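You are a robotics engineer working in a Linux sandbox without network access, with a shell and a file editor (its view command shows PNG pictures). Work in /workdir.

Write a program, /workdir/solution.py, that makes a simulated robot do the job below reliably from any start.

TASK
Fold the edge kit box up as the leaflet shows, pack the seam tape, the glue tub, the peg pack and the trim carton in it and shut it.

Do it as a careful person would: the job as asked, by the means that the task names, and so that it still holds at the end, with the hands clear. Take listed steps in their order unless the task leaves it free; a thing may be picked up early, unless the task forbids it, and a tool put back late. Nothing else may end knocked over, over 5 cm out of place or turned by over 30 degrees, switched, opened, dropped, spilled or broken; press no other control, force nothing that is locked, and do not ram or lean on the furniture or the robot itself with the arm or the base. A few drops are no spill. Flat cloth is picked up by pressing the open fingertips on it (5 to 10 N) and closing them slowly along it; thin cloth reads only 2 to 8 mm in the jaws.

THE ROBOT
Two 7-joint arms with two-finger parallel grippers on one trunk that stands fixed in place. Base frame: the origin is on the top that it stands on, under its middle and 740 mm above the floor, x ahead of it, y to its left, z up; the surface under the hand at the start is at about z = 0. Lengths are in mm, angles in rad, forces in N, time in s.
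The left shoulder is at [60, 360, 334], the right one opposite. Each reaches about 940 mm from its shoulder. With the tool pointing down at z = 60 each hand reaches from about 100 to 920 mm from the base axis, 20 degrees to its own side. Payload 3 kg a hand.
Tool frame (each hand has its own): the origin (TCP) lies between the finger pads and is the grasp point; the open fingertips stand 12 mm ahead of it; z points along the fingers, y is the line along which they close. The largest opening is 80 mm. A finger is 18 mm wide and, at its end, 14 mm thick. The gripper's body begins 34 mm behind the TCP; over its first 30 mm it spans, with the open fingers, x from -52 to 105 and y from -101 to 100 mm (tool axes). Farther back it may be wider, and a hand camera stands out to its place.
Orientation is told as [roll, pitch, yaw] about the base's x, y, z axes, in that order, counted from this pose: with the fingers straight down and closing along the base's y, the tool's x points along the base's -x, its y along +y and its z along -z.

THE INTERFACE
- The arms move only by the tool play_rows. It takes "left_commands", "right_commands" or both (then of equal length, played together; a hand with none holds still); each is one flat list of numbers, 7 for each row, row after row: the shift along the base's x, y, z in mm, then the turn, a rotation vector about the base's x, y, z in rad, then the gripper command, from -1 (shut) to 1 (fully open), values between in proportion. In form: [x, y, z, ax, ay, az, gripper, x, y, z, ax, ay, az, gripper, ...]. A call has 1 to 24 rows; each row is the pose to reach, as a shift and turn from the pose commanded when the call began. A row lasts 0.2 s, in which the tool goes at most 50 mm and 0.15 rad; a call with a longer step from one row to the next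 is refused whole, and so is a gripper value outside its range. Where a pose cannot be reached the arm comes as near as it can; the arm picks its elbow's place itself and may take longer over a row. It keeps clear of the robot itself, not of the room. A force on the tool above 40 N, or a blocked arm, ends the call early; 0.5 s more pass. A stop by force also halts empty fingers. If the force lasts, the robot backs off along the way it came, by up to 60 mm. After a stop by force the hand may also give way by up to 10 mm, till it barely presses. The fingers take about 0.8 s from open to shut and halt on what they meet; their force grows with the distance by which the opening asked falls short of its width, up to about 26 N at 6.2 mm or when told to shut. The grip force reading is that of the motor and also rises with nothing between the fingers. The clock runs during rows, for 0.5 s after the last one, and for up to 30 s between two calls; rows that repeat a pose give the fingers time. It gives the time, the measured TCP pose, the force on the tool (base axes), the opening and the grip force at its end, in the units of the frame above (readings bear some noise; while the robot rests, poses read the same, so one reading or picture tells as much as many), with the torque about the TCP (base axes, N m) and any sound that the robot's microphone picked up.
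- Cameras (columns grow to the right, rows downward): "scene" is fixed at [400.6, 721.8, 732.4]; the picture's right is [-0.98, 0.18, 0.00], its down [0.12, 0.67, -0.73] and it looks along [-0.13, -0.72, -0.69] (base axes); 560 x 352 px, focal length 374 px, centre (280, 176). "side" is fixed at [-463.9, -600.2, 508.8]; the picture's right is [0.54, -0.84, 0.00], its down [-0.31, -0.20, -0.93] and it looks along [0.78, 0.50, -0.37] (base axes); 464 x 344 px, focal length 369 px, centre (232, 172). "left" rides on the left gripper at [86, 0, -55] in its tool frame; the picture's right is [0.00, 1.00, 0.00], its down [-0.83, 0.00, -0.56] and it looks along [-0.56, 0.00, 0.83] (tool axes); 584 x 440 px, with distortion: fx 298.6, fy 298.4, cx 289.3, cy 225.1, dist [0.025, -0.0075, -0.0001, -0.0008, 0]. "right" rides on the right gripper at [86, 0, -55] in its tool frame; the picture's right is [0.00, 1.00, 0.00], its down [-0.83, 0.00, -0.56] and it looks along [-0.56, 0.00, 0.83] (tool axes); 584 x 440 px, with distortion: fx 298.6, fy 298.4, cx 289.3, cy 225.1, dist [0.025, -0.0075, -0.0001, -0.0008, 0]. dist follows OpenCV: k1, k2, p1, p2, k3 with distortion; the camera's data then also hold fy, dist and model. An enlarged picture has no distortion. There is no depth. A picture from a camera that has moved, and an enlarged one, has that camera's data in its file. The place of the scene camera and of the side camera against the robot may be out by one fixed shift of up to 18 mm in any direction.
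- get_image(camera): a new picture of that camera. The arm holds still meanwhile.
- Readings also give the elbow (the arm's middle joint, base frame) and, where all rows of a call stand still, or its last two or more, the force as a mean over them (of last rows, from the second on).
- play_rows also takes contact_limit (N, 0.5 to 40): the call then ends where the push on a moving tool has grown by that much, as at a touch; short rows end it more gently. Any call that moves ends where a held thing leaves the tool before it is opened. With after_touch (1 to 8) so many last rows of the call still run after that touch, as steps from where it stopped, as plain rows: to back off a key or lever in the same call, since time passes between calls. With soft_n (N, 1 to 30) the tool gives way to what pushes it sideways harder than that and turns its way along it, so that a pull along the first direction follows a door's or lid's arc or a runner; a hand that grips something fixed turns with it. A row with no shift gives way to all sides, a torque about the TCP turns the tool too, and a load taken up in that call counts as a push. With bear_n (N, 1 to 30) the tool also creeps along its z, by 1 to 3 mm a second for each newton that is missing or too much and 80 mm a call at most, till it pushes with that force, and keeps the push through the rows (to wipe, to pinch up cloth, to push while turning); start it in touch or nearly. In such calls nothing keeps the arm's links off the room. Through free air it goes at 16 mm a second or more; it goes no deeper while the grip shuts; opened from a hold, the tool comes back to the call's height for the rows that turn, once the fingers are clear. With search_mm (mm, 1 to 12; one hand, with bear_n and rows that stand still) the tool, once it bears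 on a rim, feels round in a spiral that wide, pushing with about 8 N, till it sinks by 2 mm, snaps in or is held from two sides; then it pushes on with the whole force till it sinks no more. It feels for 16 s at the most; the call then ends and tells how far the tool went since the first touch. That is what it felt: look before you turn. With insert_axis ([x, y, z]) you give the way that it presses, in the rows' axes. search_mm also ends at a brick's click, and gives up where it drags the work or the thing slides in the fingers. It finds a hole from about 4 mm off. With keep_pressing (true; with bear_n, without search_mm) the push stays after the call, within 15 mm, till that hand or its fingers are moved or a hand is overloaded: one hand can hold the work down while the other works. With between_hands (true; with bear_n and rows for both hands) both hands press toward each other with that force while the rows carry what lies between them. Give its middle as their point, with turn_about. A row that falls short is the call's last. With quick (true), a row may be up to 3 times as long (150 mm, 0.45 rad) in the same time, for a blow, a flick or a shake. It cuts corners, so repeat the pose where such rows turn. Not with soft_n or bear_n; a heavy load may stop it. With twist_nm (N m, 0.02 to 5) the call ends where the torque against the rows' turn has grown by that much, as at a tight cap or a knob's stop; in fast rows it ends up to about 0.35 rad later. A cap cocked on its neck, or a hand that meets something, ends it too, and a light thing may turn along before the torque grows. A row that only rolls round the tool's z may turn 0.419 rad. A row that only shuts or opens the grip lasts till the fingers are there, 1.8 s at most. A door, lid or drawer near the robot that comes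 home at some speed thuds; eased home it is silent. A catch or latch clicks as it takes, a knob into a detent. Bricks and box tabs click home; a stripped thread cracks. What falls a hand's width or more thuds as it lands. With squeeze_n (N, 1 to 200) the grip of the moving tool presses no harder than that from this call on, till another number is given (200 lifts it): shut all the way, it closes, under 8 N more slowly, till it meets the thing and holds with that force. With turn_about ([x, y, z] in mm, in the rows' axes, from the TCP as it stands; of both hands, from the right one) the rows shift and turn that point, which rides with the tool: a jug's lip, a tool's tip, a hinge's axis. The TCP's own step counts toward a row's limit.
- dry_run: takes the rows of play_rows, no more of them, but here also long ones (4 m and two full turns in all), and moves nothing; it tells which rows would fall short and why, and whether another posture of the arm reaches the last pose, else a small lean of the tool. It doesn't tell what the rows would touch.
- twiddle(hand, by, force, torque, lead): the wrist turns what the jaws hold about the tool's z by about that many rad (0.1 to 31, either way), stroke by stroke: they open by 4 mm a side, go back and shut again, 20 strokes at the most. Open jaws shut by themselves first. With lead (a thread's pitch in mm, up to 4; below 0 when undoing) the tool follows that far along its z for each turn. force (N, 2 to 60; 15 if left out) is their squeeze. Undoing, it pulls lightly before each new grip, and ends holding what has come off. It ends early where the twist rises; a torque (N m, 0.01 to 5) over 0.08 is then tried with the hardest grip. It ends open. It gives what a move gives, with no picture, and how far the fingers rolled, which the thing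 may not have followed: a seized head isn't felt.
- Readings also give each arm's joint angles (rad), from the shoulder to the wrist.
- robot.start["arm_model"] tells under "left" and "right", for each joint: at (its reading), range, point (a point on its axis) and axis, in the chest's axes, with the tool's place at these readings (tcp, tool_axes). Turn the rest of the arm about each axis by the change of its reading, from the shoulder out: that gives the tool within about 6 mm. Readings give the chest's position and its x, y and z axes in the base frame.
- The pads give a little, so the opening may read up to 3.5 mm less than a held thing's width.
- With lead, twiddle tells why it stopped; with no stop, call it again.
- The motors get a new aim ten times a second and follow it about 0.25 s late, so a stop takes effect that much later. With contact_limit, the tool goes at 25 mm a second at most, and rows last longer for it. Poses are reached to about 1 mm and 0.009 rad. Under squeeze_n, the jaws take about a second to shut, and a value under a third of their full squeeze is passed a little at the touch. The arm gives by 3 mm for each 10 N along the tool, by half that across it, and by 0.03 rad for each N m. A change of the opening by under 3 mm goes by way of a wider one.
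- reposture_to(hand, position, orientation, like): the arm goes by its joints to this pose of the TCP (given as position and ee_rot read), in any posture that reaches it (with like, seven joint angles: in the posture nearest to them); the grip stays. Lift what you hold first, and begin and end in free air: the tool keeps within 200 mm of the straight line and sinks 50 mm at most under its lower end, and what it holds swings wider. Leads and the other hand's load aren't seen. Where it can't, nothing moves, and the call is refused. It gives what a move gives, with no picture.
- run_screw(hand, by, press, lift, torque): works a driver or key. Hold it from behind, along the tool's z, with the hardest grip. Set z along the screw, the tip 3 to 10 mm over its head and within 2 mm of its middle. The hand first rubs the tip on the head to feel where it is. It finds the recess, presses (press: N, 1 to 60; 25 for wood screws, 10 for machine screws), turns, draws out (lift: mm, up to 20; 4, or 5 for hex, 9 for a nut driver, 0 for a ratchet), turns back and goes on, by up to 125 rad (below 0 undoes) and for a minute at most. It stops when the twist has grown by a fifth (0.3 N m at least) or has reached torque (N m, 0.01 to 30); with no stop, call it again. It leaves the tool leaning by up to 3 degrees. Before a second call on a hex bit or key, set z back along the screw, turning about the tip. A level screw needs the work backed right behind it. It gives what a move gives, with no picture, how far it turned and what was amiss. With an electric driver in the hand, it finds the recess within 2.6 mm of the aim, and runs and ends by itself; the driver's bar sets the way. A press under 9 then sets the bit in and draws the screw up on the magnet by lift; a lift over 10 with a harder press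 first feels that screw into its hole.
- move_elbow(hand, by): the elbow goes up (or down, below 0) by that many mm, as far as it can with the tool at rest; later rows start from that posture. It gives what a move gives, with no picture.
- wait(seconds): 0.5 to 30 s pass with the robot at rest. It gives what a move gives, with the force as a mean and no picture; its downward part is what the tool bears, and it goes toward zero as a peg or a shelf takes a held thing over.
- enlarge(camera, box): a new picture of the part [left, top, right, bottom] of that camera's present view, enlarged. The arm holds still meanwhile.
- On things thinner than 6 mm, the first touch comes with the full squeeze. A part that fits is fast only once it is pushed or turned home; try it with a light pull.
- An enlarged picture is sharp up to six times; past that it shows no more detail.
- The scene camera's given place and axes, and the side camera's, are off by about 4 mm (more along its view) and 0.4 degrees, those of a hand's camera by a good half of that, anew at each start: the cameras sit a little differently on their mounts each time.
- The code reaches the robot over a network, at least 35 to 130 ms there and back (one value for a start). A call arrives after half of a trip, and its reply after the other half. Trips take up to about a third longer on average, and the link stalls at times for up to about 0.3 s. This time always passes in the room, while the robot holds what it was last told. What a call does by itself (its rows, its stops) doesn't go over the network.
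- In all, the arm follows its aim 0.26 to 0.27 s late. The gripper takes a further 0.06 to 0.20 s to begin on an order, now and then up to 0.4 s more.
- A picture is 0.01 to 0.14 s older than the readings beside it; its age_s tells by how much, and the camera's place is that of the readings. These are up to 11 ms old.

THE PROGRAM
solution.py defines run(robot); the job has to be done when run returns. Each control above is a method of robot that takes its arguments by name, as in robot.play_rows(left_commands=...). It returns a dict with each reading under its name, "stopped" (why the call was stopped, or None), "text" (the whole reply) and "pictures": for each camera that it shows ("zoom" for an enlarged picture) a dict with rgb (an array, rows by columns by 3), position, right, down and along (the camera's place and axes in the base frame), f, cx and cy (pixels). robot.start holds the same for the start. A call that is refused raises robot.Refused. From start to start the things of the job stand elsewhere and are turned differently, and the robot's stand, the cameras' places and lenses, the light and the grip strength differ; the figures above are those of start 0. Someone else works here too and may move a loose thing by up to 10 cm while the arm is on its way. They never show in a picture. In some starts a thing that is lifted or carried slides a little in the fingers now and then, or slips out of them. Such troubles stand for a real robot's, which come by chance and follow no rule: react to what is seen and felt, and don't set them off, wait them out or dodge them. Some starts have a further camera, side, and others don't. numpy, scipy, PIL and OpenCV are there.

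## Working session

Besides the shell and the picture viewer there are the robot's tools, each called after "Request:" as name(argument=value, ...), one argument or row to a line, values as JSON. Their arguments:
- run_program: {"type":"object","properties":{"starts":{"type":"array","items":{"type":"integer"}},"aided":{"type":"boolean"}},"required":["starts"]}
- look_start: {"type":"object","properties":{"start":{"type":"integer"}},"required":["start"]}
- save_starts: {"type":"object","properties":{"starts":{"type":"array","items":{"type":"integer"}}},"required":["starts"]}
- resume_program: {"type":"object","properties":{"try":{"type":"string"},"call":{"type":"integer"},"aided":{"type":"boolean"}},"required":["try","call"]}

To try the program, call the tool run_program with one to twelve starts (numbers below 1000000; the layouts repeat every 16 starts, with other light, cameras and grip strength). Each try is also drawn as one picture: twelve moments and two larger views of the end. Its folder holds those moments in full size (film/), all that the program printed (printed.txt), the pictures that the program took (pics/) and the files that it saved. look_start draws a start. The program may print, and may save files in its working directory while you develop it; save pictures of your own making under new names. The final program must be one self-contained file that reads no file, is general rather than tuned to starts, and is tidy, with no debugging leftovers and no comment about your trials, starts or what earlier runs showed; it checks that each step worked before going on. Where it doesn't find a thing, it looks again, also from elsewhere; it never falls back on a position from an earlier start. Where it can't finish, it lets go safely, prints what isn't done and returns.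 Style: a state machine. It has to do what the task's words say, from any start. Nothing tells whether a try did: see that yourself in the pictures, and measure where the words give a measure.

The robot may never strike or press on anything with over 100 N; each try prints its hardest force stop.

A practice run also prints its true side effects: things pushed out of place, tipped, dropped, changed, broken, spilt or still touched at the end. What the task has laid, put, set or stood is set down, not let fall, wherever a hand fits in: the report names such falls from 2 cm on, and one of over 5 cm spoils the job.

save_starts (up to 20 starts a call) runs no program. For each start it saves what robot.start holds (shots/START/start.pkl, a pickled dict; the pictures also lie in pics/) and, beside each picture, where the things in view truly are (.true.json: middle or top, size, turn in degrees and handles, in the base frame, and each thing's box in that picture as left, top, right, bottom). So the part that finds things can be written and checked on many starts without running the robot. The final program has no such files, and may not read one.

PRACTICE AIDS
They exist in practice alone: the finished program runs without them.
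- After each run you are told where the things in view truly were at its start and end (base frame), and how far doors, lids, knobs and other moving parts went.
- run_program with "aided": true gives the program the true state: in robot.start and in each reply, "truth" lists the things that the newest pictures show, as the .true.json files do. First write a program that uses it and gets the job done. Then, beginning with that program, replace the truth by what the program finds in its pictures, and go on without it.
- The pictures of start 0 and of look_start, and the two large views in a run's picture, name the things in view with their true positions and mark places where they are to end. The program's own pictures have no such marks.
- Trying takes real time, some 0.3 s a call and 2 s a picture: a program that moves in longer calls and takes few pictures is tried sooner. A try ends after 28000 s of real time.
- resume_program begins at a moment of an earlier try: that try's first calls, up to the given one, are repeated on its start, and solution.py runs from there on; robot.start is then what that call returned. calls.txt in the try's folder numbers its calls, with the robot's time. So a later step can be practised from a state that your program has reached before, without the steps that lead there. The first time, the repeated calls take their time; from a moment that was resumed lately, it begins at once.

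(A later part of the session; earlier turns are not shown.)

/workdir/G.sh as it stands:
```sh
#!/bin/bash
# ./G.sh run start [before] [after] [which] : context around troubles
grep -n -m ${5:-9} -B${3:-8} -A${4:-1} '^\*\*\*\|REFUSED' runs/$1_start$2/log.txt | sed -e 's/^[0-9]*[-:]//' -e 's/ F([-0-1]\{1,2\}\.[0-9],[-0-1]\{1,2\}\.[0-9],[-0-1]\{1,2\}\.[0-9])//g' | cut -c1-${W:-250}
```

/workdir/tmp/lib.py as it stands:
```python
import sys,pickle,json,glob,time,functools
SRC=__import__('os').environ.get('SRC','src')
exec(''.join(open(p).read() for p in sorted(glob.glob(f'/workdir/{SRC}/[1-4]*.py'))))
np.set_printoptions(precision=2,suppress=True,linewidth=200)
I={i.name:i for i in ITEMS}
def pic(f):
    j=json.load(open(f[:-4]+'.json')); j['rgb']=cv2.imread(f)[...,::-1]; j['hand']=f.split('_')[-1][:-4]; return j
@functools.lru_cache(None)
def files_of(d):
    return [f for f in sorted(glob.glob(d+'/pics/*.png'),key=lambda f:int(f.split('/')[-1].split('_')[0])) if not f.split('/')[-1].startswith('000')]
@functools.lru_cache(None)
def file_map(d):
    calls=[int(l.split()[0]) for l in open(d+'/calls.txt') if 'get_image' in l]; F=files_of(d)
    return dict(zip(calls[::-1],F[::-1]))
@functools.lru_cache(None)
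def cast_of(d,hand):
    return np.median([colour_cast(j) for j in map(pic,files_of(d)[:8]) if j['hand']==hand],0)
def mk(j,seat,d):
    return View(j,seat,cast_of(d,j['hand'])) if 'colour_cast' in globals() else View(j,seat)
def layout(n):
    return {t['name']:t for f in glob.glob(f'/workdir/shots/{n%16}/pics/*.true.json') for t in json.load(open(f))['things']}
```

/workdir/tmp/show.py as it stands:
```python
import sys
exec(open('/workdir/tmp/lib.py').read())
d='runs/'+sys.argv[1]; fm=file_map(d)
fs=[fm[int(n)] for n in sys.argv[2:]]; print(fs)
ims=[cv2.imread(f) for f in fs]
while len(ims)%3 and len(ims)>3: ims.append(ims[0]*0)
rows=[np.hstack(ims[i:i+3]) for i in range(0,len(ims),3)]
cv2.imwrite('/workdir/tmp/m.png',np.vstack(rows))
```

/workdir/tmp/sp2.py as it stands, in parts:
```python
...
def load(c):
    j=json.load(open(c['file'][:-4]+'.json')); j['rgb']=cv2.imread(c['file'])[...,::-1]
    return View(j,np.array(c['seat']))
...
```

```bash
cd /workdir && python3 tmp/show.py 090_start228 541 622 && grep -n "SPOT\|TROUBLE\|^===" runs/090_start228/log.txt | cut -c1-170 | head -70
```

```text
['runs/090_start228/pics/597_right.png', 'runs/090_start228/pics/680_right.png']
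1:=== find everything | call 0 t0 real 0
11:=== clear the table | call 15 t17 real 32
15:  SPOT glue tub 1.72 (421.0,-132.0,0.0) moved(1.0,0.0) err(0.0,-1.0) 0 z[0.0, 23.0] tilt0 pic [(19, 'right')]
25:  SPOT glue tub 1.71 (452.0,-281.0,0.0) moved(0.0,-1.0) err(0.0,-2.0) 0 z[0.0, 23.0] tilt0 pic [(29, 'right')]
30:  SPOT peg pack 1.81 (265.0,-193.0,-54.0) moved(1.0,-1.0) err(1.0,-1.0) 0 z[0.0, 22.0] tilt0 pic [(34, 'right')]
40:  SPOT peg pack 1.83 (303.0,-169.0,-54.0) moved(-1.0,-1.0) err(0.0,-1.0) 0 z[0.0, 22.0] tilt0 pic [(44, 'right')]
46:  SPOT peg pack 1.75 (304.0,-169.0,-54.0) moved(1.0,0.0) err(1.0,-1.0) 0 z[0.0, 22.0] tilt0 pic [(50, 'right')]
52:*** TROUBLE in clear the table: stopped in row 11 (right hand): the held thing left the tool; the commanded pose is now the measured one
66:=== clear the table | call 77 t118 real 165
70:  SPOT peg pack 1.81 (344.0,-225.0,-77.0) moved(0.0,-1.0) err(0.0,-1.0) 0 z[0.0, 22.0] tilt0 pic [(81, 'right')]
80:  SPOT peg pack 1.85 (529.0,-251.0,-90.0) moved(1.0,1.0) err(0.0,-1.0) 0 z[0.0, 22.0] tilt0 pic [(91, 'right')]
85:  SPOT trim carton 1.78 (110.0,-186.0,-32.0) moved(-2.0,2.0) err(0.0,0.0) 0 z[0.0, 20.0] tilt0 pic [(96, 'right')]
95:  SPOT trim carton 1.78 (274.0,-136.0,-32.0) moved(-2.0,0.0) err(0.0,0.0) 0 z[0.0, 20.0] tilt0 pic [(106, 'right')]
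100:  SPOT trim carton 1.74 (275.0,-137.0,-31.0) moved(1.0,-1.0) err(1.0,-1.0) 1 z[0.0, 20.0] tilt0 pic [(111, 'right')]
110:  SPOT trim carton 1.85 (498.0,-164.0,-90.0) moved(2.0,0.0) err(0.0,-1.0) 1 z[0.0, 20.0] tilt0 pic [(121, 'right')]
115:  SPOT seam tape 1.82 (101.0,-47.0,0.0) moved(-3.0,1.0) err(0.0,0.0) 0 z[0.0, 19.0] tilt0 pic [(126, 'right')]
119:*** TROUBLE in clear the table: a finger came down on something beside the seam tape
131:=== clear the table | call 149 t238 real 305
136:  SPOT seam tape 1.83 (108.0,15.0,0.0) moved(0.0,-1.0) err(0.0,0.0) 0 z[0.0, 19.0] tilt0 pic [(154, 'right')]
146:  SPOT seam tape 1.82 (269.0,-127.0,0.0) moved(1.0,1.0) err(0.0,0.0) 0 z[0.0, 19.0] tilt0 pic [(164, 'right')]
151:  SPOT seam tape 1.86 (269.0,-127.0,0.0) moved(0.0,0.0) err(0.0,0.0) 0 z[0.0, 19.0] tilt0 pic [(169, 'right')]
161:  SPOT seam tape 1.83 (500.0,-87.0,0.0) moved(0.0,1.0) err(-1.0,0.0) 0 z[0.0, 19.0] tilt0 pic [(179, 'right')]
166:=== fold up the left side | call 184 t301 real 357
203:=== fold up the right side | call 223 t375 real 425
234:=== turn in the right front ear | call 255 t443 real 495
252:=== turn in the left front ear | call 274 t486 real 551
270:=== roll and lock the front wall | call 293 t527 real 604
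311:=== turn in the back ears | call 334 t617 real 694
335:=== crease the back wall | call 359 t680 real 765
361:=== crease the flap | call 385 t740 real 834
382:=== crease the left wing | call 406 t780 real 879
405:=== crease the right wing | call 429 t826 real 931
437:=== lift the lid | call 462 t897 real 1004
455:=== raise the back wall | call 480 t943 real 1079
481:=== pack the seam tape | call 507 t1005 real 1164
485:  SPOT seam tape 1.84 (501.0,-87.0,0.0) moved(1.0,0.0) err(0.0,0.0) 0 z[0.0, 19.0] tilt0 pic [(511, 'right')]
500:  SPOT seam tape 1.81 (337.8,-16.7,0.0) moved(-1.0,1.0) err(0.8,1.3) 0 z[3.0, 22.0] tilt0 inbox(13.8,46.8) pic [(526, 'right')]
508:  SPOT seam tape 1.75 (371.5,-20.3,0.0) moved(1.0,2.0) err(0.5,1.7) 0 z[3.0, 22.0] tilt0 inbox(47.7,49.0) pic [(534, 'right')]
511:=== pack the glue tub | call 537 t1059 real 1228
515:  SPOT glue tub 1.70 (452.0,-280.0,0.0) moved(0.0,0.0) err(0.0,-1.0) 0 z[0.0, 23.0] tilt0 pic [(541, 'right')]
519:*** TROUBLE in pack the glue tub: a finger came down on something beside the glue tub
530:=== pack the glue tub | call 563 t1096 real 1266
534:  SPOT glue tub 1.69 (452.0,-280.0,0.0) moved(0.0,0.0) err(0.0,-1.0) 0 z[0.0, 23.0] tilt0 pic [(567, 'right')]
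539:*** TROUBLE in pack the glue tub: a finger came down on something beside the glue tub
551:=== pack the glue tub | call 591 t1137 real 1306
555:  SPOT glue tub 1.70 (452.0,-280.0,0.0) moved(0.0,0.0) err(0.0,-1.0) 0 z[0.0, 23.0] tilt0 pic [(595, 'right')]
560:*** TROUBLE in pack the glue tub: a finger came down on something beside the glue tub
571:=== pack the glue tub | call 618 t1176 real 1338
575:  SPOT glue tub 1.70 (452.0,-280.0,0.0) moved(0.0,0.0) err(0.0,-1.0) 0 z[0.0, 23.0] tilt0 pic [(622, 'right')]
579:*** TROUBLE in pack the glue tub: a finger came down on something beside the glue tub
583:=== END state=pack the glue tub call 628 t1196 real 1351
```

View /workdir/tmp/m.png

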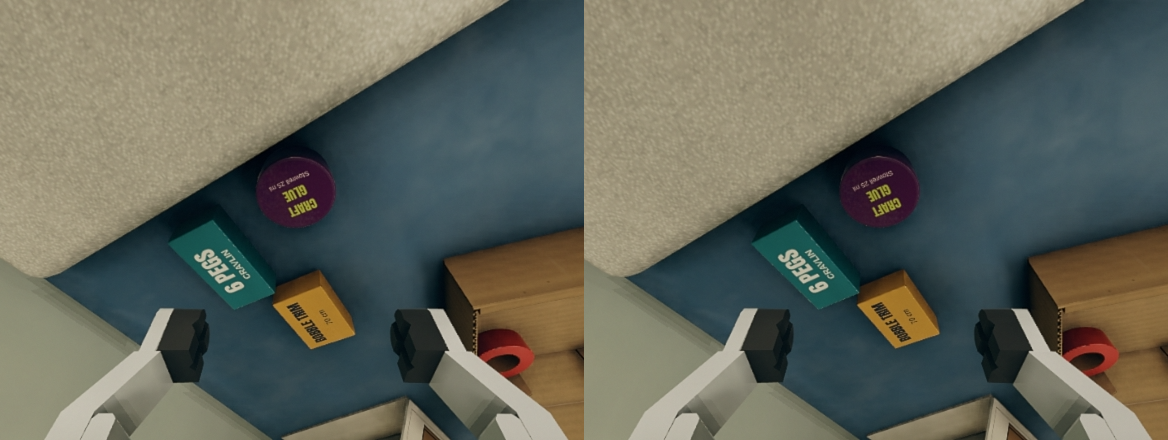

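```bash
cd /workdir && sed -n 11,28p runs/090_start228/log.txt | cut -c1-200; grep -n -i "bolt" runs/090_start228/*.txt | head -5 | cut -c1-400; cat src/10_geometry.py
```

```text
=== clear the table | call 15 t17 real 32
16 t22 get_at:3<clear_table:5   L(214.3,247.0,318.2) F(-1.0,0.2,0.5) w80.0 |  (268.0,132.0,17.0)
17 can_follow:4<get_at:6 dry []
18 t25 come_over:3<take:3   R(418.7,-131.2,118.6) w66.0 |  
  SPOT glue tub 1.72 (421.0,-132.0,0.0) moved(1.0,0.0) err(0.0,-1.0) 0 z[0.0, 23.0] tilt0 pic [(19, 'right')]
20 t27 grasp:2<take:5   R(421.9,-132.2,35.2) w66.0 |  
21 t29 grasp:3<take:5   R(420.6,-131.8,6.6) w66.0 |  
22 t31 grasp:5<take:5   R(420.5,-131.8,6.6) w48.7 |  
23 t33 convey:1<take:7   R(421.4,-132.4,39.3) w48.7 |  
24 t37 convey:1<set_down:3   R(452.4,-280.2,39.4) w48.7 |  
25 t38 <genexpr>:0<lower:5   R(452.5,-279.9,16.8) F(0.5,0.5,-0.8) w48.7 |  
26 t41 lower:6<set_down:4   R(452.3,-280.0,6.7) w48.7 |   touch
27 t42 release:1<set_down:8   R(452.3,-280.0,6.6) w65.8 |  
28 t45 set_down:10<park:5   R(451.6,-281.5,116.3) w65.8 |  
  SPOT glue tub 1.71 (452.0,-281.0,0.0) moved(0.0,-1.0) err(0.0,-2.0) 0 z[0.0, 23.0] tilt0 pic [(29, 'right')]
30 t47 withdraw:1<set_down:12   R(366.1,-278.9,186.3) w65.8 |  
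31 can_follow:4<get_at:10 dry []
32 can_follow:4<get_at:12 dry []
"""Fold the edge kit box, pack four things in it and shut it.

Lengths are in mm and angles in degrees. The box frame has its origin on the table under the middle of the
box's floor, with y toward the lid and z up.
"""
import math
import re
from collections import namedtuple
from contextlib import suppress
from functools import partial
from itertools import product

import cv2
import numpy as np
from scipy.spatial.transform import Rotation


class Trouble(Exception):
    """A step did not work."""


class OutOfReach(Trouble):
    """An arm did not get to a pose."""


# ---------------------------------------------------------------- geometry

HANDS = ('left', 'right')
SIDE = {'left': -1, 'right': 1}
OTHER = {'left': 'right', 'right': 'left'}
TOOL_DOWN = np.diag([-1.0, 1.0, -1.0])
DOWN = np.array([0.0, 0.0, -1.0])
TIP = 12.0            # the fingertips stand this far ahead of the TCP
FINGER_HALF = 8.5     # half the width of a fingertip
FINGER_THICK = 12.3
KNUCKLE = 26.0        # how thick a finger is at its root
FAR_EDGE = (-FINGER_HALF, 0.0, TIP)   # the fingertips' edge that faces away from the camera
CAMERA = np.array([86.0, 0.0, -55.0])
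CAMERA_TILT = 34.0
HAND_POINTS = np.array([(x, y, z) for x in (-20, 20) for y in range(-102, 103, 34) for z in (-34, -100)]
                       + [(x, y, z) for x in (-31, 31) for y in (-55, 0, 55) for z in (-44, -100)]
                       + [(x, y, z) for x in (-52, 75, 105) for y in (-18, 18) for z in (-43, -80)]
                       + [(x, y, z) for x in (-38, 38) for y in (-38, 38) for z in (-120, -170, -220)], float)
HAND_BALLS = np.array([(0, y, -67, 34) for y in range(-72, 73, 24)] + [(x, 0, -62, 22) for x in (-32, 55, 86)]
                      + [(0, 0, z, 46) for z in range(-215, -120, 30)] + [(0, y, -8, 18) for y in (-45, 0, 45)], float)

Pose = namedtuple('Pose', 'p R opening', defaults=[None])


def cos(angle):
    return math.cos(math.radians(angle))


def sin(angle):
    return math.sin(math.radians(angle))


def heading(angle):
    return np.array([cos(angle), sin(angle)])


def wrap(angle, middle=0.0, period=360.0):
    return (angle - middle + period / 2) % period - period / 2 + middle


def turn(axis, angle):
    return cv2.Rodrigues(np.asarray(axis, float) * math.radians(angle))[0]


def turn_z(angle):
    return turn((0, 0, 1), angle)


def rotvec(R):
    return Rotation.from_matrix(R).as_rotvec()


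def yaw_of(R):
    return math.degrees(math.atan2(-R[1, 0], -R[0, 0]))


def moved(pose, shift, opening=None):
    return Pose(pose.p + shift, pose.R, pose.opening if opening is None else opening)


def raised(pose, height, opening=None):
    return moved(pose, -height * DOWN, opening)


def backed_off(pose, distance):
    return moved(pose, -distance * pose.R[:, 2])


class Frame:
    """A place and a heading on the table."""

    def __init__(self, x=0.0, y=0.0, yaw=0.0):
        self.o, self.yaw, self.Q = np.array([x, y, 0.0]), yaw, turn_z(yaw)

    def point(self, p):
        return np.asarray(p, float) @ self.Q.T + self.o

    def local(self, p):
        return (np.asarray(p, float) - self.o) @ self.Q

    def child(self, x, y, yaw=0.0):
        return Frame(*self.point((x, y, 0))[:2], self.yaw + yaw)

    def tool(self, yaw, lean=0.0, toward=0.0):
        """Fingers down, turned by yaw, with the wrist leaning toward the given heading."""
        return self.Q @ turn((-sin(toward), cos(toward), 0), lean) @ turn_z(yaw) @ TOOL_DOWN

    def put(self, p, R, opening=None, at=(0.0, 0.0, TIP)):
        """The pose that brings the tool's point `at` to p."""
        return Pose(self.point(p) - R @ np.asarray(at, float), R, opening)


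BASE = Frame()


def rectangle(x0, x1, y0, y1):
    return [(x0, y0), (x1, y0), (x1, y1), (x0, y1)]


def circle(radius):
    return [radius * heading(angle) for angle in range(0, 360, 10)]


def box_panels():
    """name: (parent, a point of the hinge, the outward direction, the outline in the flat blank)"""
    wing = [(81.5, 136.5), (96, 142.5), (107, 153.5), (116.5, 169), (122.9, 183), (122.9, 260.5), (81.5, 277)]
    inner_wall = [(-81, -184.3), (81, -184.3), (83.7, -137.4), (-83.7, -137.4)]
    panels = {
        'floor': (None, None, None, rectangle(-86.5, 86.5, -81.5, 81.5)),
        'front wall': ('floor', (0, -81.5), (0, -1), rectangle(-86.5, 86.5, -130.5, -81.5)),
        'wall top': ('front wall', (0, -130.5), (0, -1), rectangle(-84, 84, -137.4, -130.5)),
        'inner wall': ('wall top', (0, -137.4), (0, -1), inner_wall),
        'back wall': ('floor', (0, 81.5), (0, 1), rectangle(-86.5, 86.5, 81.5, 130.5)),
        'lid': ('back wall', (0, 130.5), (0, 1), rectangle(-81.5, 81.5, 130.5, 283.4)),
        'flap': ('lid', (0, 283.4), (0, 1), [(-77, 283.4), (77, 283.4), (65.3, 323.8), (-65.3, 323.8)]),
    }
    for side, s in (('left', -1), ('right', 1)):
        panels[side + ' tab'] = ('inner wall', (0, -184.3), (0, -1), rectangle(30 * s, 63 * s, -187.2, -184.3))
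        panels[side + ' side'] = ('floor', (86.5 * s, 0), (s, 0), rectangle(86.5 * s, 135.5 * s, -78.5, 78.5))
        panels[side + ' wing'] = ('lid', (81.5 * s, 0), (s, 0), [(s * x, y) for x, y in wing])
        for end, t, tip in (('front', -1, 138), ('back', 1, 134.5)):
            ear = [(89.5, 78.5), (133.6, 78.5), (133.6, tip - 20), (123.6, tip), (89.5, tip)]
            panels[f'{side} {end} ear'] = (side + ' side', (0, 78.5 * t), (0, t), [(s * x, t * y) for x, y in ear])
    return panels


PANELS = box_panels()
CARD = 3.0


def panel_frames(folds):
    """Each panel's turn and shift in the box frame, for the given fold angles."""
    frames = {}
    for name, (parent, hinge, out, _) in PANELS.items():
        if parent is None:
            frames[name] = (np.eye(3), np.zeros(3))
        else:
            pivot, Q = np.array([*hinge, CARD / 2]), turn((out[1], -out[0], 0), folds.get(name, 0.0))
            R, t = frames[parent]
            frames[name] = (R @ Q, t + R @ (pivot - Q @ pivot))
    return frames


def plates(box, folds):
    """The corners of every panel, on both its faces, in the base frame."""
    return [box.point(np.array([(x, y, z) for z in (0, CARD) for x, y in PANELS[name][3]]) @ R.T + t)
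            for name, (R, t) in panel_frames(folds).items()]


def rim_samples(spacing=7.0):
    """Points along every panel's rim: the panel's number, the point and the rim's direction."""
    rows = []
    for k, (_, _, _, outline) in enumerate(PANELS.values()):
        corners = np.array(outline, float)
        for a, b in zip(corners, np.roll(corners, -1, axis=0)):
            length = np.linalg.norm(b - a)
            n = int(length / spacing)
            rows += [(k, *(a + (b - a) * (i + 1) / (n + 1)), z, *(b - a) / length, 0)
                     for i in range(n) for z in (0, CARD)]
    rows = np.array(rows)
    return rows[:, 0].astype(int), rows[:, 1:4], rows[:, 4:]


RIM_PANEL, RIM_POINT, RIM_WAY = rim_samples()


def rims(box, folds):
    """The rim samples and their directions in the base frame."""
    R, t = (np.array(part)[RIM_PANEL] for part in zip(*panel_frames(folds).values()))
    return box.point(np.einsum('nij,nj->ni', R, RIM_POINT) + t), np.einsum('nij,nj->ni', R, RIM_WAY) @ box.Q.T


class Item(namedtuple('Item', 'name length width height hole colours berth slide')):
    """A thing to pack. It is set down at its berth in the box frame and then slid along x."""

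    @property
    def round(self):
        return self.length == self.width

    def outline(self):
        if self.round:
            return circle(self.width / 2)
        return rectangle(-self.length / 2, self.length / 2, -self.width / 2, self.width / 2)


ITEMS = (Item('seam tape', 54, 54, 19, 32, ((4, 12, 0.12),), (15, 46), 32),
         Item('glue tub', 50, 50, 23, 0, ((310, 35, 0.15),), (-24, 48), 0),
         Item('peg pack', 80, 40, 22, 0, ((183, 13, 0.2),), (3, -21), -53),
         Item('trim carton', 70, 45, 20, 0, ((45, 6, 0.36), (41, 12, 0.58)), (18, -23), 0))
LEAFLET = rectangle(-96, 96, -210, 210)


def footprint(item, place):
    return place.point([(x, y, 0) for x, y in item.outline()])
```

```bash
cd /workdir && cat src/20_vision.py; ls shots | head -40; cat shots/4/pics/000_scene.true.json 2>/dev/null | python3 -c "
import json,sys
d=json.load(sys.stdin)
for t in (d if isinstance(d,list) else d.get('things',d)): print(t)" | cut -c1-250 | head -30
```

```text
# ---------------------------------------------------------------- vision

TABLE_COLOUR = (207, 11, 0.15)   # hue, its spread and the least saturation
CARD_COLOUR = (35, 16, 0.24)


def sample(image, uv, outside=0.0):
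    """Bilinear look-up at the pixel places uv, an array of rows by columns by 2."""
    uv = (uv - 0.5).astype(np.float32)
    return cv2.remap(image, uv[..., 0], uv[..., 1], cv2.INTER_LINEAR, borderValue=(outside,) * 3)


def colour_cast(picture):
    """Red, green and blue in proportion, as a hand camera shows its own open fingers, which are grey."""
    rgb, f = np.ascontiguousarray(picture['rgb']), picture['f']
    patches = [cv2.getRectSubPix(rgb, (20, 20), (picture['cx'] + x * f, picture['cy'] + 0.55 * f)) for x in (-0.7, 0.7)]
    pixels = np.reshape(patches, (-1, 3)) + 1.0
    return np.median(pixels / pixels[:, 1:2], 0)


class View:
    """A hand camera's picture. `seat` is that camera's mounting error: a shift in mm, then a turn in degrees."""

    def __init__(self, picture, seat, cast):
        self.seat = seat
        self.origin = np.array(picture['position'], float)
        self.axes = Rotation.from_matrix([picture[k] for k in ('right', 'down', 'along')]).as_matrix()
        self.focal = np.array([picture['f'], picture.get('fy', picture['f'])])
        self.centre = np.array([picture['cx'], picture['cy']])
        self.dist = picture.get('dist', np.zeros(5))
        rgb = cv2.GaussianBlur(np.float32(picture['rgb'] / cast), (0, 0), 0.7)
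        self.hsv = cv2.cvtColor(rgb / 255, cv2.COLOR_RGB2HSV)
        self.warmth = rgb[..., 0] - rgb[..., 2]
        self.tint = self.warmth / (rgb.sum(2) + 30)
        self.table, self.card = self.coloured(TABLE_COLOUR), self.coloured(CARD_COLOUR)

    def coloured(self, *colours):
        hue, saturation, value = cv2.split(self.hsv)
        masks = [(np.abs(wrap(hue - middle)) < spread) & (saturation > least) for middle, spread, least in colours]
        return np.float32(np.any(masks, 0) & (value > 0.07))

    def evidence(self, item, boxed=False):
        """1 where the picture has the item's colour, -1 where it has that of something else, otherwise 0.

        In the box, what is dark and not violet is the walls' shadow, and what is pale amid an item is its glare.
        """
        own, (hue, saturation, value) = self.coloured(*item.colours), cv2.split(self.hsv)
        others = [self.coloured(*other.colours) for other in ITEMS if other != item]
        if boxed:
            shadow = (value < 0.16) & (np.abs(hue - 280) > 50)
            own[shadow] = 0
            own += (value > 0.55) * (saturation < 0.3) * (1 - self.card) * (cv2.blur(own, (61, 61)) > 0.05)
            others += [self.card, shadow]
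        else:
            others += [self.table] + [self.card] * (abs(item.colours[0][0] - CARD_COLOUR[0]) > CARD_COLOUR[1])
        return np.where(own > 0, 1, -np.max(others, 0)).astype(np.float32)

    def project(self, points):
        q = ((points - self.origin) @ self.axes.T - self.seat[:3]) @ turn(self.seat[3:], 1.0)
        x, y = (np.clip(q[..., k] / np.maximum(q[..., 2], 1.0), -1.6, 1.6) for k in (0, 1))
        k1, k2, p1, p2, k3 = self.dist
        r2 = x * x + y * y
        gain = 1 + r2 * (k1 + r2 * (k2 + r2 * k3))
        bent = (x * gain + 2 * p1 * x * y + p2 * (r2 + 2 * x * x), y * gain + p1 * (r2 + 2 * y * y) + 2 * p2 * x * y)
        return np.stack(bent, -1) * self.focal + self.centre

    def silhouette(self, bodies, zoom=1):
        """The mask of convex bodies, each given by its corners."""
        mask = np.zeros(np.multiply(self.table.shape, zoom), np.uint8)
        pixels = np.int32((self.project(np.vstack(bodies)) * zoom - 0.5) * 16)
        for corners in np.split(pixels, np.cumsum([len(body) for body in bodies])[:-1]):
            cv2.fillConvexPoly(mask, cv2.convexHull(corners), 1, shift=4)
        return mask

    def edges(self, box, folds, reach):
        """Seek the card's edge against the table within `reach` pixels of the box's expected outline.

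        Gives the rim samples at which it is found, the normals there and the places found, and all rim samples
        at which it should show.
        """
        points, ways = rims(box, folds)
        uv = self.project(points)
        along = self.project(points + ways) - uv
        normal = along[:, ::-1] * (1, -1) / (np.linalg.norm(along, axis=1, keepdims=True) + 1e-9)
        mask = self.silhouette(plates(box, folds), zoom=4)
        steps = np.array([-4, -2, -0.5, 0.5, 2, 4])
        covered = sample(mask, 4 * (uv[:, None] + steps[:, None] * normal[:, None]), 1) > 0
        ahead = ~covered[:, 3:].any(1) & covered[:, :3].all(1)
        behind = ~covered[:, :3].any(1) & covered[:, 3:].all(1)
        normal[behind] *= -1
        index = np.flatnonzero(ahead | behind)
        if not len(index):
            return index, normal[index], uv[index], index
        uv, normal = uv[index], normal[index]
        steps = np.arange(-reach - 3, reach + 3.1, 0.5)
        line = uv[:, None] + steps[:, None] * normal[:, None]
        warmth, tint = sample(self.warmth, line), sample(self.tint, line)
        table, card = sample(self.table, line), sample(self.card, line)
        drop = (warmth[:, 4:-8] - warmth[:, 8:-4]) * (card[:, :-12] > 0.5) * (tint[:, 12:] < -0.02)
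        best, row = drop.argmax(1), np.arange(len(index))
        window = warmth[row[:, None], best[:, None] + np.arange(2, 11)]
        share = (window - window[:, -1:]) / np.maximum(window[:, :1] - window[:, -1:], 1e-3)
        offset = steps[best + 2] + 0.5 * np.clip(share, 0, 1).sum(1) - 0.25
        found = drop[row, best] > 8
        in_sight = (table + card)[:, [2 * reach, 2 * reach + 12]].min(1) > 0.5
        return index[found], normal[found], (uv + offset[:, None] * normal)[found], index[found | in_sight]


class Grid:
    """A level grid onto which pictures are laid, and in which outlines are sought."""

    def __init__(self, low, high, cell):
        self.low, self.cell = np.array(low, float), cell
        self.shape = tuple(np.round((high - self.low) / cell).astype(int) + 1)

    def places(self, height=0.0):
        return np.dstack([np.stack(np.indices(self.shape), -1) * self.cell + self.low, np.full(self.shape, height)])

    def layers(self, views, pick, height=0.0):
        places = self.places(height)
        return np.array([sample(pick(view), view.project(places)) for view in views])

    def at(self, layer, point):
        cell = np.round((point[:2] - self.low) / self.cell).astype(int)
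        return layer[tuple(np.clip(cell, 0, np.subtract(self.shape, 1)))]

    def draw(self, *outlines):
        mask = np.zeros(self.shape, np.uint8)
        for outline in outlines:
            cells = (np.asarray(outline)[:, :2] - self.low) / self.cell
            cv2.fillConvexPoly(mask, cv2.convexHull(np.int32(np.round(cells[:, ::-1] * 16))), 1, shift=4)
        return mask

    def distances(self, mask):
        return cv2.distanceTransform(1 - mask, cv2.DIST_L2, 5) * self.cell

    def grow(self, mask, margin):
        return np.uint8(self.distances(mask) <= margin)

    def match(self, evidence, outlines, yaws, band, hole=0.0, flank=(0.0, 0.0)):
        """The score and place at which the outlines cover the most evidence and the band round them the least.

        A round hole in the middle and the strip that a shift by `flank` sweeps count for neither.
        """
        outlines = [np.asarray(outline)[:, :2] for outline in outlines]
        half = np.linalg.norm(np.vstack(outlines), axis=1).max() + band + np.linalg.norm(flank)
        half = np.full(2, math.ceil(half / self.cell) * self.cell)
        stamp, best = Grid(-half, half, self.cell), (-np.inf, None)
        for yaw in yaws:
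            turned = [outline @ turn_z(yaw)[:2, :2].T for outline in outlines]
            shape = stamp.draw(*turned)
            top = shape & (np.linalg.norm(stamp.places(), axis=2) >= hole / 2)
            swept = stamp.draw(*(np.vstack([corners, corners + flank]) for corners in turned))
            ring = stamp.grow(shape, band) & 1 - swept
            score = cv2.filter2D(evidence, -1, np.float32(top / top.sum() - ring / ring.sum()),
                                 borderType=cv2.BORDER_CONSTANT)
            if score.max() > best[0]:
                peak = np.unravel_index(score.argmax(), score.shape)
                best = (float(score.max()), Frame(*(self.low + np.multiply(peak, self.cell)), yaw))
        return best


TABLE = Grid((-120, -860), (720, 660), 4.0)
Fit = namedtuple('Fit', 'box folds matched share')


def search_item(views, item, card):
    """How well the item shows anywhere on the table, and its rough place. `card` is the mask of the box."""
    layers = TABLE.layers(views, lambda view: view.evidence(item), item.height)
    evidence = layers.sum(0) / (np.abs(layers).sum(0) + 0.3) - np.float32(card) / 2
    return TABLE.match(evidence, [item.outline()], [0] if item.round else range(-90, 90, 10), 12, item.hole)


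def fit_item(view, item, near, foot=0.0):
    """How well the item shows about the given place, standing at the height `foot`, and its exact place."""
    grid = Grid(near.o[:2] - 100, near.o[:2] + 100, 1.0)
    evidence = grid.layers([view], lambda view: view.evidence(item, foot == CARD), foot + item.height)[0]
    evidence += 0.3 * (1 - np.abs(evidence))
    flank = (view.origin - near.o)[:2] * item.height / (view.origin[2] - foot)
    score, place = grid.match(evidence, [item.outline()], [0] if item.round else range(-90, 90, 6), 6, item.hole, flank)
    if not item.round:
        score, place = grid.match(evidence, [item.outline()], place.yaw + np.arange(-4, 5), 6, item.hole, flank)
    return score, place


def held_offset(view, item, place, foot):
    """How far along x of that place the item sits that the hand holds with its foot at the given height."""
    def cover(offset):
        outline = footprint(item, place.child(offset, 0))
        body = np.vstack([outline - height * DOWN for height in (foot, foot + item.height)])
        return cv2.sumElems(evidence * view.silhouette([body]))[0]

    evidence = view.evidence(item)
    evidence += 0.3 * (1 - np.abs(evidence))
    return max(range(-25, 26), key=cover)


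def bare_table(views, box, folds):
    """The mask of the table that is seen bare or lies under the box."""
    seen = np.uint8(TABLE.layers(views, lambda view: view.table).max(0) > 0.5)
    return seen | TABLE.grow(TABLE.draw(*plates(box, folds)), 12)


def search_leaflet(bare):
    """The place of the leaflet, a tall tent that stands on the table and faces the robot."""
    return TABLE.match(1 - 2 * np.float32(bare), [LEAFLET], range(-24, 25, 3), 30)[1]


def search_box(views, folds):
    """The rough place at which the box's footprint best covers the card that is seen."""
    evidence = np.clip(TABLE.layers(views, lambda view: view.card - 2 * view.table).sum(0), -1, 1)
    return TABLE.match(evidence, plates(BASE, folds), range(-90, 91, 5), 24)[1]


def align_box(views, box, folds, free=()):
    """Move the box and its free folds, in ever smaller steps, till it covers the most card: cover, place, folds."""
    evidence = [view.card - view.table for view in views]

    def cover(x):
        bodies = plates(Frame(*x[:3]), {**folds, **dict(zip(free, x[3:]))})
        return sum(cv2.sumElems(layer * view.silhouette(bodies))[0] for view, layer in zip(views, evidence))

    x = np.array([*box.o[:2], box.yaw] + [folds.get(name, 0.0) for name in free])
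    best = cover(x)
    for size in (12, 12, 6, 6, 3):
        for step in np.diag([size, size, size / 3] + [size / 2] * len(free)):
            for signed in (step, -step):
                for _ in range(5):
                    score = cover(x + signed)
                    if score < best + 10:
                        break
                    x, best = x + signed, score
    return best, Frame(*x[:3]), {**folds, **dict(zip(free, x[3:]))}


def fit_box(views, box, folds, free=(), seats=(), reaches=(10, 6, 4, 3, 3)):
    """Fit the box's place, the free fold angles and the given camera seats to the card's outline."""
    def unpack(x):
        for k, seat in enumerate(seats):
            seat[:] = x[3 + len(free) + 6 * k:][:6]
        return Frame(*x[:3]), {**folds, **dict(zip(free, x[3:]))}

    def misses(x, seen):
        points = rims(*unpack(x))[0]
        return np.concatenate([((view.project(points[index]) - uv) * normal).sum(1)
                               for view, (index, normal, uv, _) in zip(views, seen)])

    prior = np.array([*box.o[:2], box.yaw] + [folds.get(name, 0.0) for name in free] + [0.0] * 6 * len(seats))
    spread = np.array([30, 30, 10] + [3] * len(free) + [1.5, 1.5, 3, 0.15, 0.15, 0.15] * len(seats))
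    x = prior.copy()
    for reach in reaches:
        seen = [view.edges(*unpack(x), reach) for view in views]
        miss = misses(x, seen)
        slope = np.stack([(misses(x + step, seen) - miss) / 0.05 for step in 0.05 * np.eye(len(x))], 1)
        change = np.zeros(len(x))
        for scale in np.geomspace(reach, reach / 4, 5):
            weighted = slope.T / (1 + ((miss + slope @ change) / scale) ** 2)
            change = -np.linalg.solve(weighted @ slope + np.diag(spread ** -2.0),
                                      weighted @ miss + (x - prior) / spread ** 2)
        x += change
    matched = int((np.abs(misses(x, seen)) < 1.5).sum())
    return Fit(*unpack(x), matched, matched / max(1, sum(len(s[3]) for s in seen)))


0
1
10
100
101
102
103
104
105
106
107
108
109
11
110
111
112
113
114
115
116
117
118
119
12
120
121
122
123
124
125
126
127
128
129
13
130
131
132
133
{'name': 'edge kit box', 'centre': [268.0, 132.0, 2.0], 'size': [173.0, 163.0, 3.0], 'yaw': 17.0, 'tilt': 0, 'foot_top_z': [0.0, 3.0], 'box': [256, 165, 346, 214]}
{'name': 'seam tape', 'centre': [101.0, -47.0, 10.0], 'size': [54.0, 54.0, 19.0], 'yaw': -33.0, 'tilt': 0, 'foot_top_z': [0.0, 19.0], 'box': [181, 216, 211, 242]}
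{'name': 'edge kit box inside', 'top': [268.0, 134.0, 3.0], 'size': [146.0, 126.0], 'yaw': 17.0}
{'name': 'glue tub', 'centre': [421.0, -131.0, 12.0], 'size': [50.0, 50.0, 23.0], 'yaw': -4.0, 'tilt': 0, 'foot_top_z': [0.0, 23.0], 'box': [348, 271, 379, 302]}
{'name': 'peg pack', 'centre': [264.0, -192.0, 11.0], 'size': [80.0, 40.0, 22.0], 'yaw': -54.0, 'tilt': 0, 'foot_top_z': [0.0, 22.0], 'box': [241, 275, 283, 327]}
{'name': 'trim carton', 'centre': [110.0, -186.0, 10.0], 'size': [70.0, 45.0, 20.0], 'yaw': -32.0, 'tilt': 0, 'foot_top_z': [0.0, 20.0], 'box': [149, 262, 197, 305]}
{'name': 'box leaflet', 'centre': [546.0, 258.0, 133.0], 'size': [420.0, 193.0, 265.0], 'yaw': -84.0, 'tilt': 0, 'foot_top_z': [0.0, 265.0], 'box': [378, 89, 497, 236]}
{'name': 'fabric bolt', 'centre': [414.0, -380.0, 20.0], 'size': [130.0, 480.0, 40.0], 'yaw': -89.0, 'tilt': 0, 'foot_top_z': [0.0, 40.0]}
{'name': 'edge kit box right side', 'centre': [374.0, 166.0, 2.0], 'moves': 'turns', 'axis': [0.3, -0.95, 0.0], 'pivot': [351.0, 158.0, 2.0], 'now': 0.0, 'shut_open': [90.0, 0.0], 'box': [334, 174, 369, 209]}
{'name': 'edge kit box right back ear', 'centre': [343.0, 267.0, 2.0], 'handles': [[332.0, 285.0, 2.0]], 'moves': 'turns', 'axis': [0.95, 0.3, 0.0], 'pivot': [352.0, 241.0, 2.0], 'now': 0.0, 'shut_open': [90.0, 0.0]}
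{'name': 'edge kit box right front ear', 'centre': [407.0, 63.0, 2.0], 'handles': [[409.0, 40.0, 2.0]], 'moves': 'turns', 'axis': [-0.95, -0.3, 0.0], 'pivot': [398.0, 91.0, 2.0], 'now': -0.0, 'shut_open': [90.0, 0.0], 'box': [347, 206, 373, 228]}
{'name': 'edge kit box inner wall', 'centre': [317.0, -22.0, 2.0], 'handles': [[322.0, -37.0, 2.0]], 'moves': 'turns', 'axis': [-0.95, -0.3, 0.0], 'pivot': [310.0, 1.0, 2.0], 'now': 0.0, 'shut_open': [90.0, 0.0], 'box': [265, 227, 355, 251]}
{'name': 'edge kit box wall top', 'centre': [309.0, 4.0, 2.0], 'moves': 'turns', 'axis': [-0.95, -0.3, 0.0], 'pivot': [308.0, 8.0, 2.0], 'now': -0.0, 'shut_open': [90.0, 0.0], 'box': [264, 225, 351, 232]}
```

```bash
cd /workdir && python3 - <<'E'
import json,glob
for s in range(16):
    seen={}
    for f in glob.glob(f'shots/{s}/pics/*.true.json'):
        d=json.load(open(f))
        for t in (d if isinstance(d,list) else d.get('things',d)):
            if not t['name'].startswith(('edge kit','seam','glue','peg','trim','box leaf')): seen[t['name']]=(t.get('centre'),t.get('size'),t.get('yaw'))
    print(s,seen)
E
W=200 ./G.sh 090 227 12 3 | cut -c1-220
```

```text
0 {'fabric bolt': ([464.0, -480.0, 20.0], [130.0, 480.0, 40.0], -89.0)}
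1 {}
2 {'fabric bolt': ([464.0, -480.0, 20.0], [130.0, 480.0, 40.0], -89.0)}
3 {'fabric bolt': ([464.0, -380.0, 20.0], [130.0, 480.0, 40.0], -89.0)}
4 {'fabric bolt': ([414.0, -380.0, 20.0], [130.0, 480.0, 40.0], -89.0)}
5 {'fabric bolt': ([464.0, -380.0, 20.0], [130.0, 480.0, 40.0], -89.0)}
6 {}
7 {'fabric bolt': ([464.0, -380.0, 20.0], [130.0, 480.0, 40.0], -89.0)}
8 {'fabric bolt': ([414.0, -430.0, 20.0], [130.0, 480.0, 40.0], -89.0)}
9 {'fabric bolt': ([464.0, -430.0, 20.0], [130.0, 480.0, 40.0], -89.0)}
10 {'fabric bolt': ([414.0, -430.0, 20.0], [130.0, 480.0, 40.0], -89.0)}
11 {'fabric bolt': ([464.0, -480.0, 20.0], [130.0, 480.0, 40.0], -89.0)}
12 {'fabric bolt': ([464.0, -430.0, 20.0], [130.0, 480.0, 40.0], -89.0)}
13 {'fabric bolt': ([464.0, -480.0, 20.0], [130.0, 480.0, 40.0], -89.0)}
14 {'fabric bolt': ([464.0, -380.0, 20.0], [130.0, 480.0, 40.0], -89.0)}
15 {'fabric bolt': ([464.0, -480.0, 20.0], [130.0, 480.0, 40.0], -89.0)}
108 t196 look:2<clear_table:4 reposture_to  R(89.2,-308.7,247.7) w79.7 |  (210.2,135.0,2.0)
  FIT ok 0.0s (210.5,134.3,1.9) n356 1.00 err(0.3,-0.8,-0.1) 
=== fold up the left side | call 110 t196 real 248
111 t199 carry_blank:3<bring:11   L(198.3,287.1,318.2) w79.9 R(-0.4,-82.8,113.5) w79.7 |  (210.2,135.0,2.0)
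  FIT ok 0.1s (210.6,133.6,1.9) n241 0.99 err(0.4,-1.4,-0.1) 
114 t202 carry_blank:6<bring:11   R(0.5,-82.2,12.8) w79.7 |  (210.2,135.0,2.0)
115 t203 carry_blank:6<bring:11   R(0.2,-83.4,13.1) w79.7 |  (210.2,135.0,2.0)
116 t205 carry_blank:7<bring:11   R(0.5,-83.9,7.8) w79.8 |  (210.2,134.8,2.0) touch
117 t206 carry_blank:8<bring:11   R(-0.2,-83.4,7.1) F(-0.1,0.3,2.8) w79.7 |  (210.3,134.5,1.9)
118 t209 carry_blank:9<bring:11   R(0.0,-83.1,6.8) F(-0.3,0.1,3.6) w57.3 |  (209.9,134.0,2.0)
119 t210 carry_blank:14<bring:11   R(0.1,-82.8,7.0) w57.3 |  (210.7,133.8,1.9)
120 t212 carry_blank:15<bring:11   R(5.5,-87.5,8.4) w42.1 |  (255.0,103.9,4.2) STOP stopped in row 9 (right hand): the held thing left the tool; the commanded pose is now the measured one
*** TROUBLE in fold up the left side: stopped in row 9 (right hand): the held thing left the tool; the commanded pose is now the measured one
121 t214 let_go:9<recover:1   R(2.9,-86.6,8.4) w62.1 |  (256.4,103.3,4.5)
122 t216 let_go:14<recover:1   R(4.3,-69.5,45.0) w62.1 |  (256.4,103.3,4.5)
123 t218 let_go:15<recover:1   R(2.8,-70.3,110.5) w62.1 |  (256.4,103.3,4.5)
-
242 t466 lift_edge:10<roll_front:21   L(-35.2,51.7,4.2) F(-1.3,3.4,23.6) w0.0 R(-8.1,-202.5,1.6) w80.1 |  (273.2,-18.6,27.0)
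243 t469 lift_edge:11<roll_front:21   L(-35.5,51.7,4.1) F(-1.5,2.1,25.8) w0.0 R(-8.9,-198.4,2.8) w80.1 |  (273.4,-18.6,27.0) touch
244 t470 lift_edge:13<roll_front:21   L(-35.3,51.6,4.1) F(-0.6,2.1,25.5) w0.0 R(-8.7,-197.8,3.0) F(0.6,-6.9,0.1) w80.0 |  (273.1,-18.4,26.9)
245 t473 lift_edge:15<roll_front:21   L(-35.3,51.7,4.1) F(-0.9,3.6,24.9) w0.0 R(-8.4,-195.8,6.6) F(-1.6,-5.4,-0.3) w80.1 | IW=2 WT=2 FW=2 (273.1,-18.4,26.9)
246 t474 lift_edge:18<roll_front:21   L(-35.4,51.6,4.1) F(-0.0,3.3,26.1) w0.0 R(-7.8,-197.0,7.0) F(1.2,-7.5,-0.3) w80.1 |  (273.2,-17.9,27.1)
247 t476 lift_edge:22<roll_front:21   L(-35.5,51.5,4.1) F(0.2,2.4,26.7) w0.0 R(-8.2,-196.2,13.6) F(-0.4,-7.8,-0.4) w80.1 | IW=3 WT=4 FW=5 (273.2,-17.8,27.1)
248 t478 lift_edge:22<roll_front:21   L(-35.5,51.8,4.1) F(-0.5,2.7,25.5) w0.0 R(-8.3,-191.3,33.2) F(1.8,-2.8,-0.7) w80.1 | IW=7 WT=8 FW=12 (273.3,-17.9,27.2)
249 t481 lift_edge:22<roll_front:21   L(-35.5,51.6,4.1) F(-0.6,2.5,25.4) w0.0 R(-8.9,-184.1,51.2) w80.0 | IW=9 WT=10 FW=20 (273.2,-17.9,27.1)
250 t486 roll_front:25<fold_front:4   L(-35.4,51.6,4.1) F(-0.2,2.1,25.4) w0.0 R(6.3,-139.0,86.3) F(1.1,-2.2,0.5) w80.1 | IW=11 WT=68 FW=35 (273.3,-17.8,27.2)
251 t492 roll_front:25<fold_front:4   L(-35.5,51.2,4.1) F(-1.3,2.7,25.4) w0.0 R(49.0,-98.3,56.5) w80.1 | IW=2 WT=44 FW=26 LS=85 RS=85 (273.2,-17.6,27.2)
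252 t493 roll_front:25<fold_front:4   L(-35.5,51.4,4.1) F(-0.0,2.8,25.9) w0.0 R(51.5,-98.5,55.7) w80.1 |  (273.4,-17.7,27.2)
253 t497 roll_front:27<fold_front:4   L(-36.0,50.1,5.8) F(0.2,0.8,7.4) w0.0 R(53.0,-95.6,66.0) w58.6 | IW=-0 WT=34 LS=84 FW=46 RS=84 (272.1,-10.9,30.0) tilt1 STOP stopped in row 19 (right hand): the f
*** TROUBLE in roll and lock the front wall: stopped in row 19 (right hand): the force on the tool passed its limit at 42 N (the readings are from after the stop); the commanded pose is now the measur
254 t499 let_go:14<recover:1   L(-34.6,44.9,43.8) w0.0 | FW=28 BW=2 (265.2,-0.4,30.6) tilt3
255 t501 let_go:14<recover:1   R(48.6,-133.4,101.6) w50.2 | BW=0 FW=24 (262.1,6.8,31.3)
256 t504 let_go:15<recover:1   L(-34.7,38.6,109.6) w0.0 R(49.4,-133.3,110.4) w50.2 |  (262.1,6.8,31.3)
```

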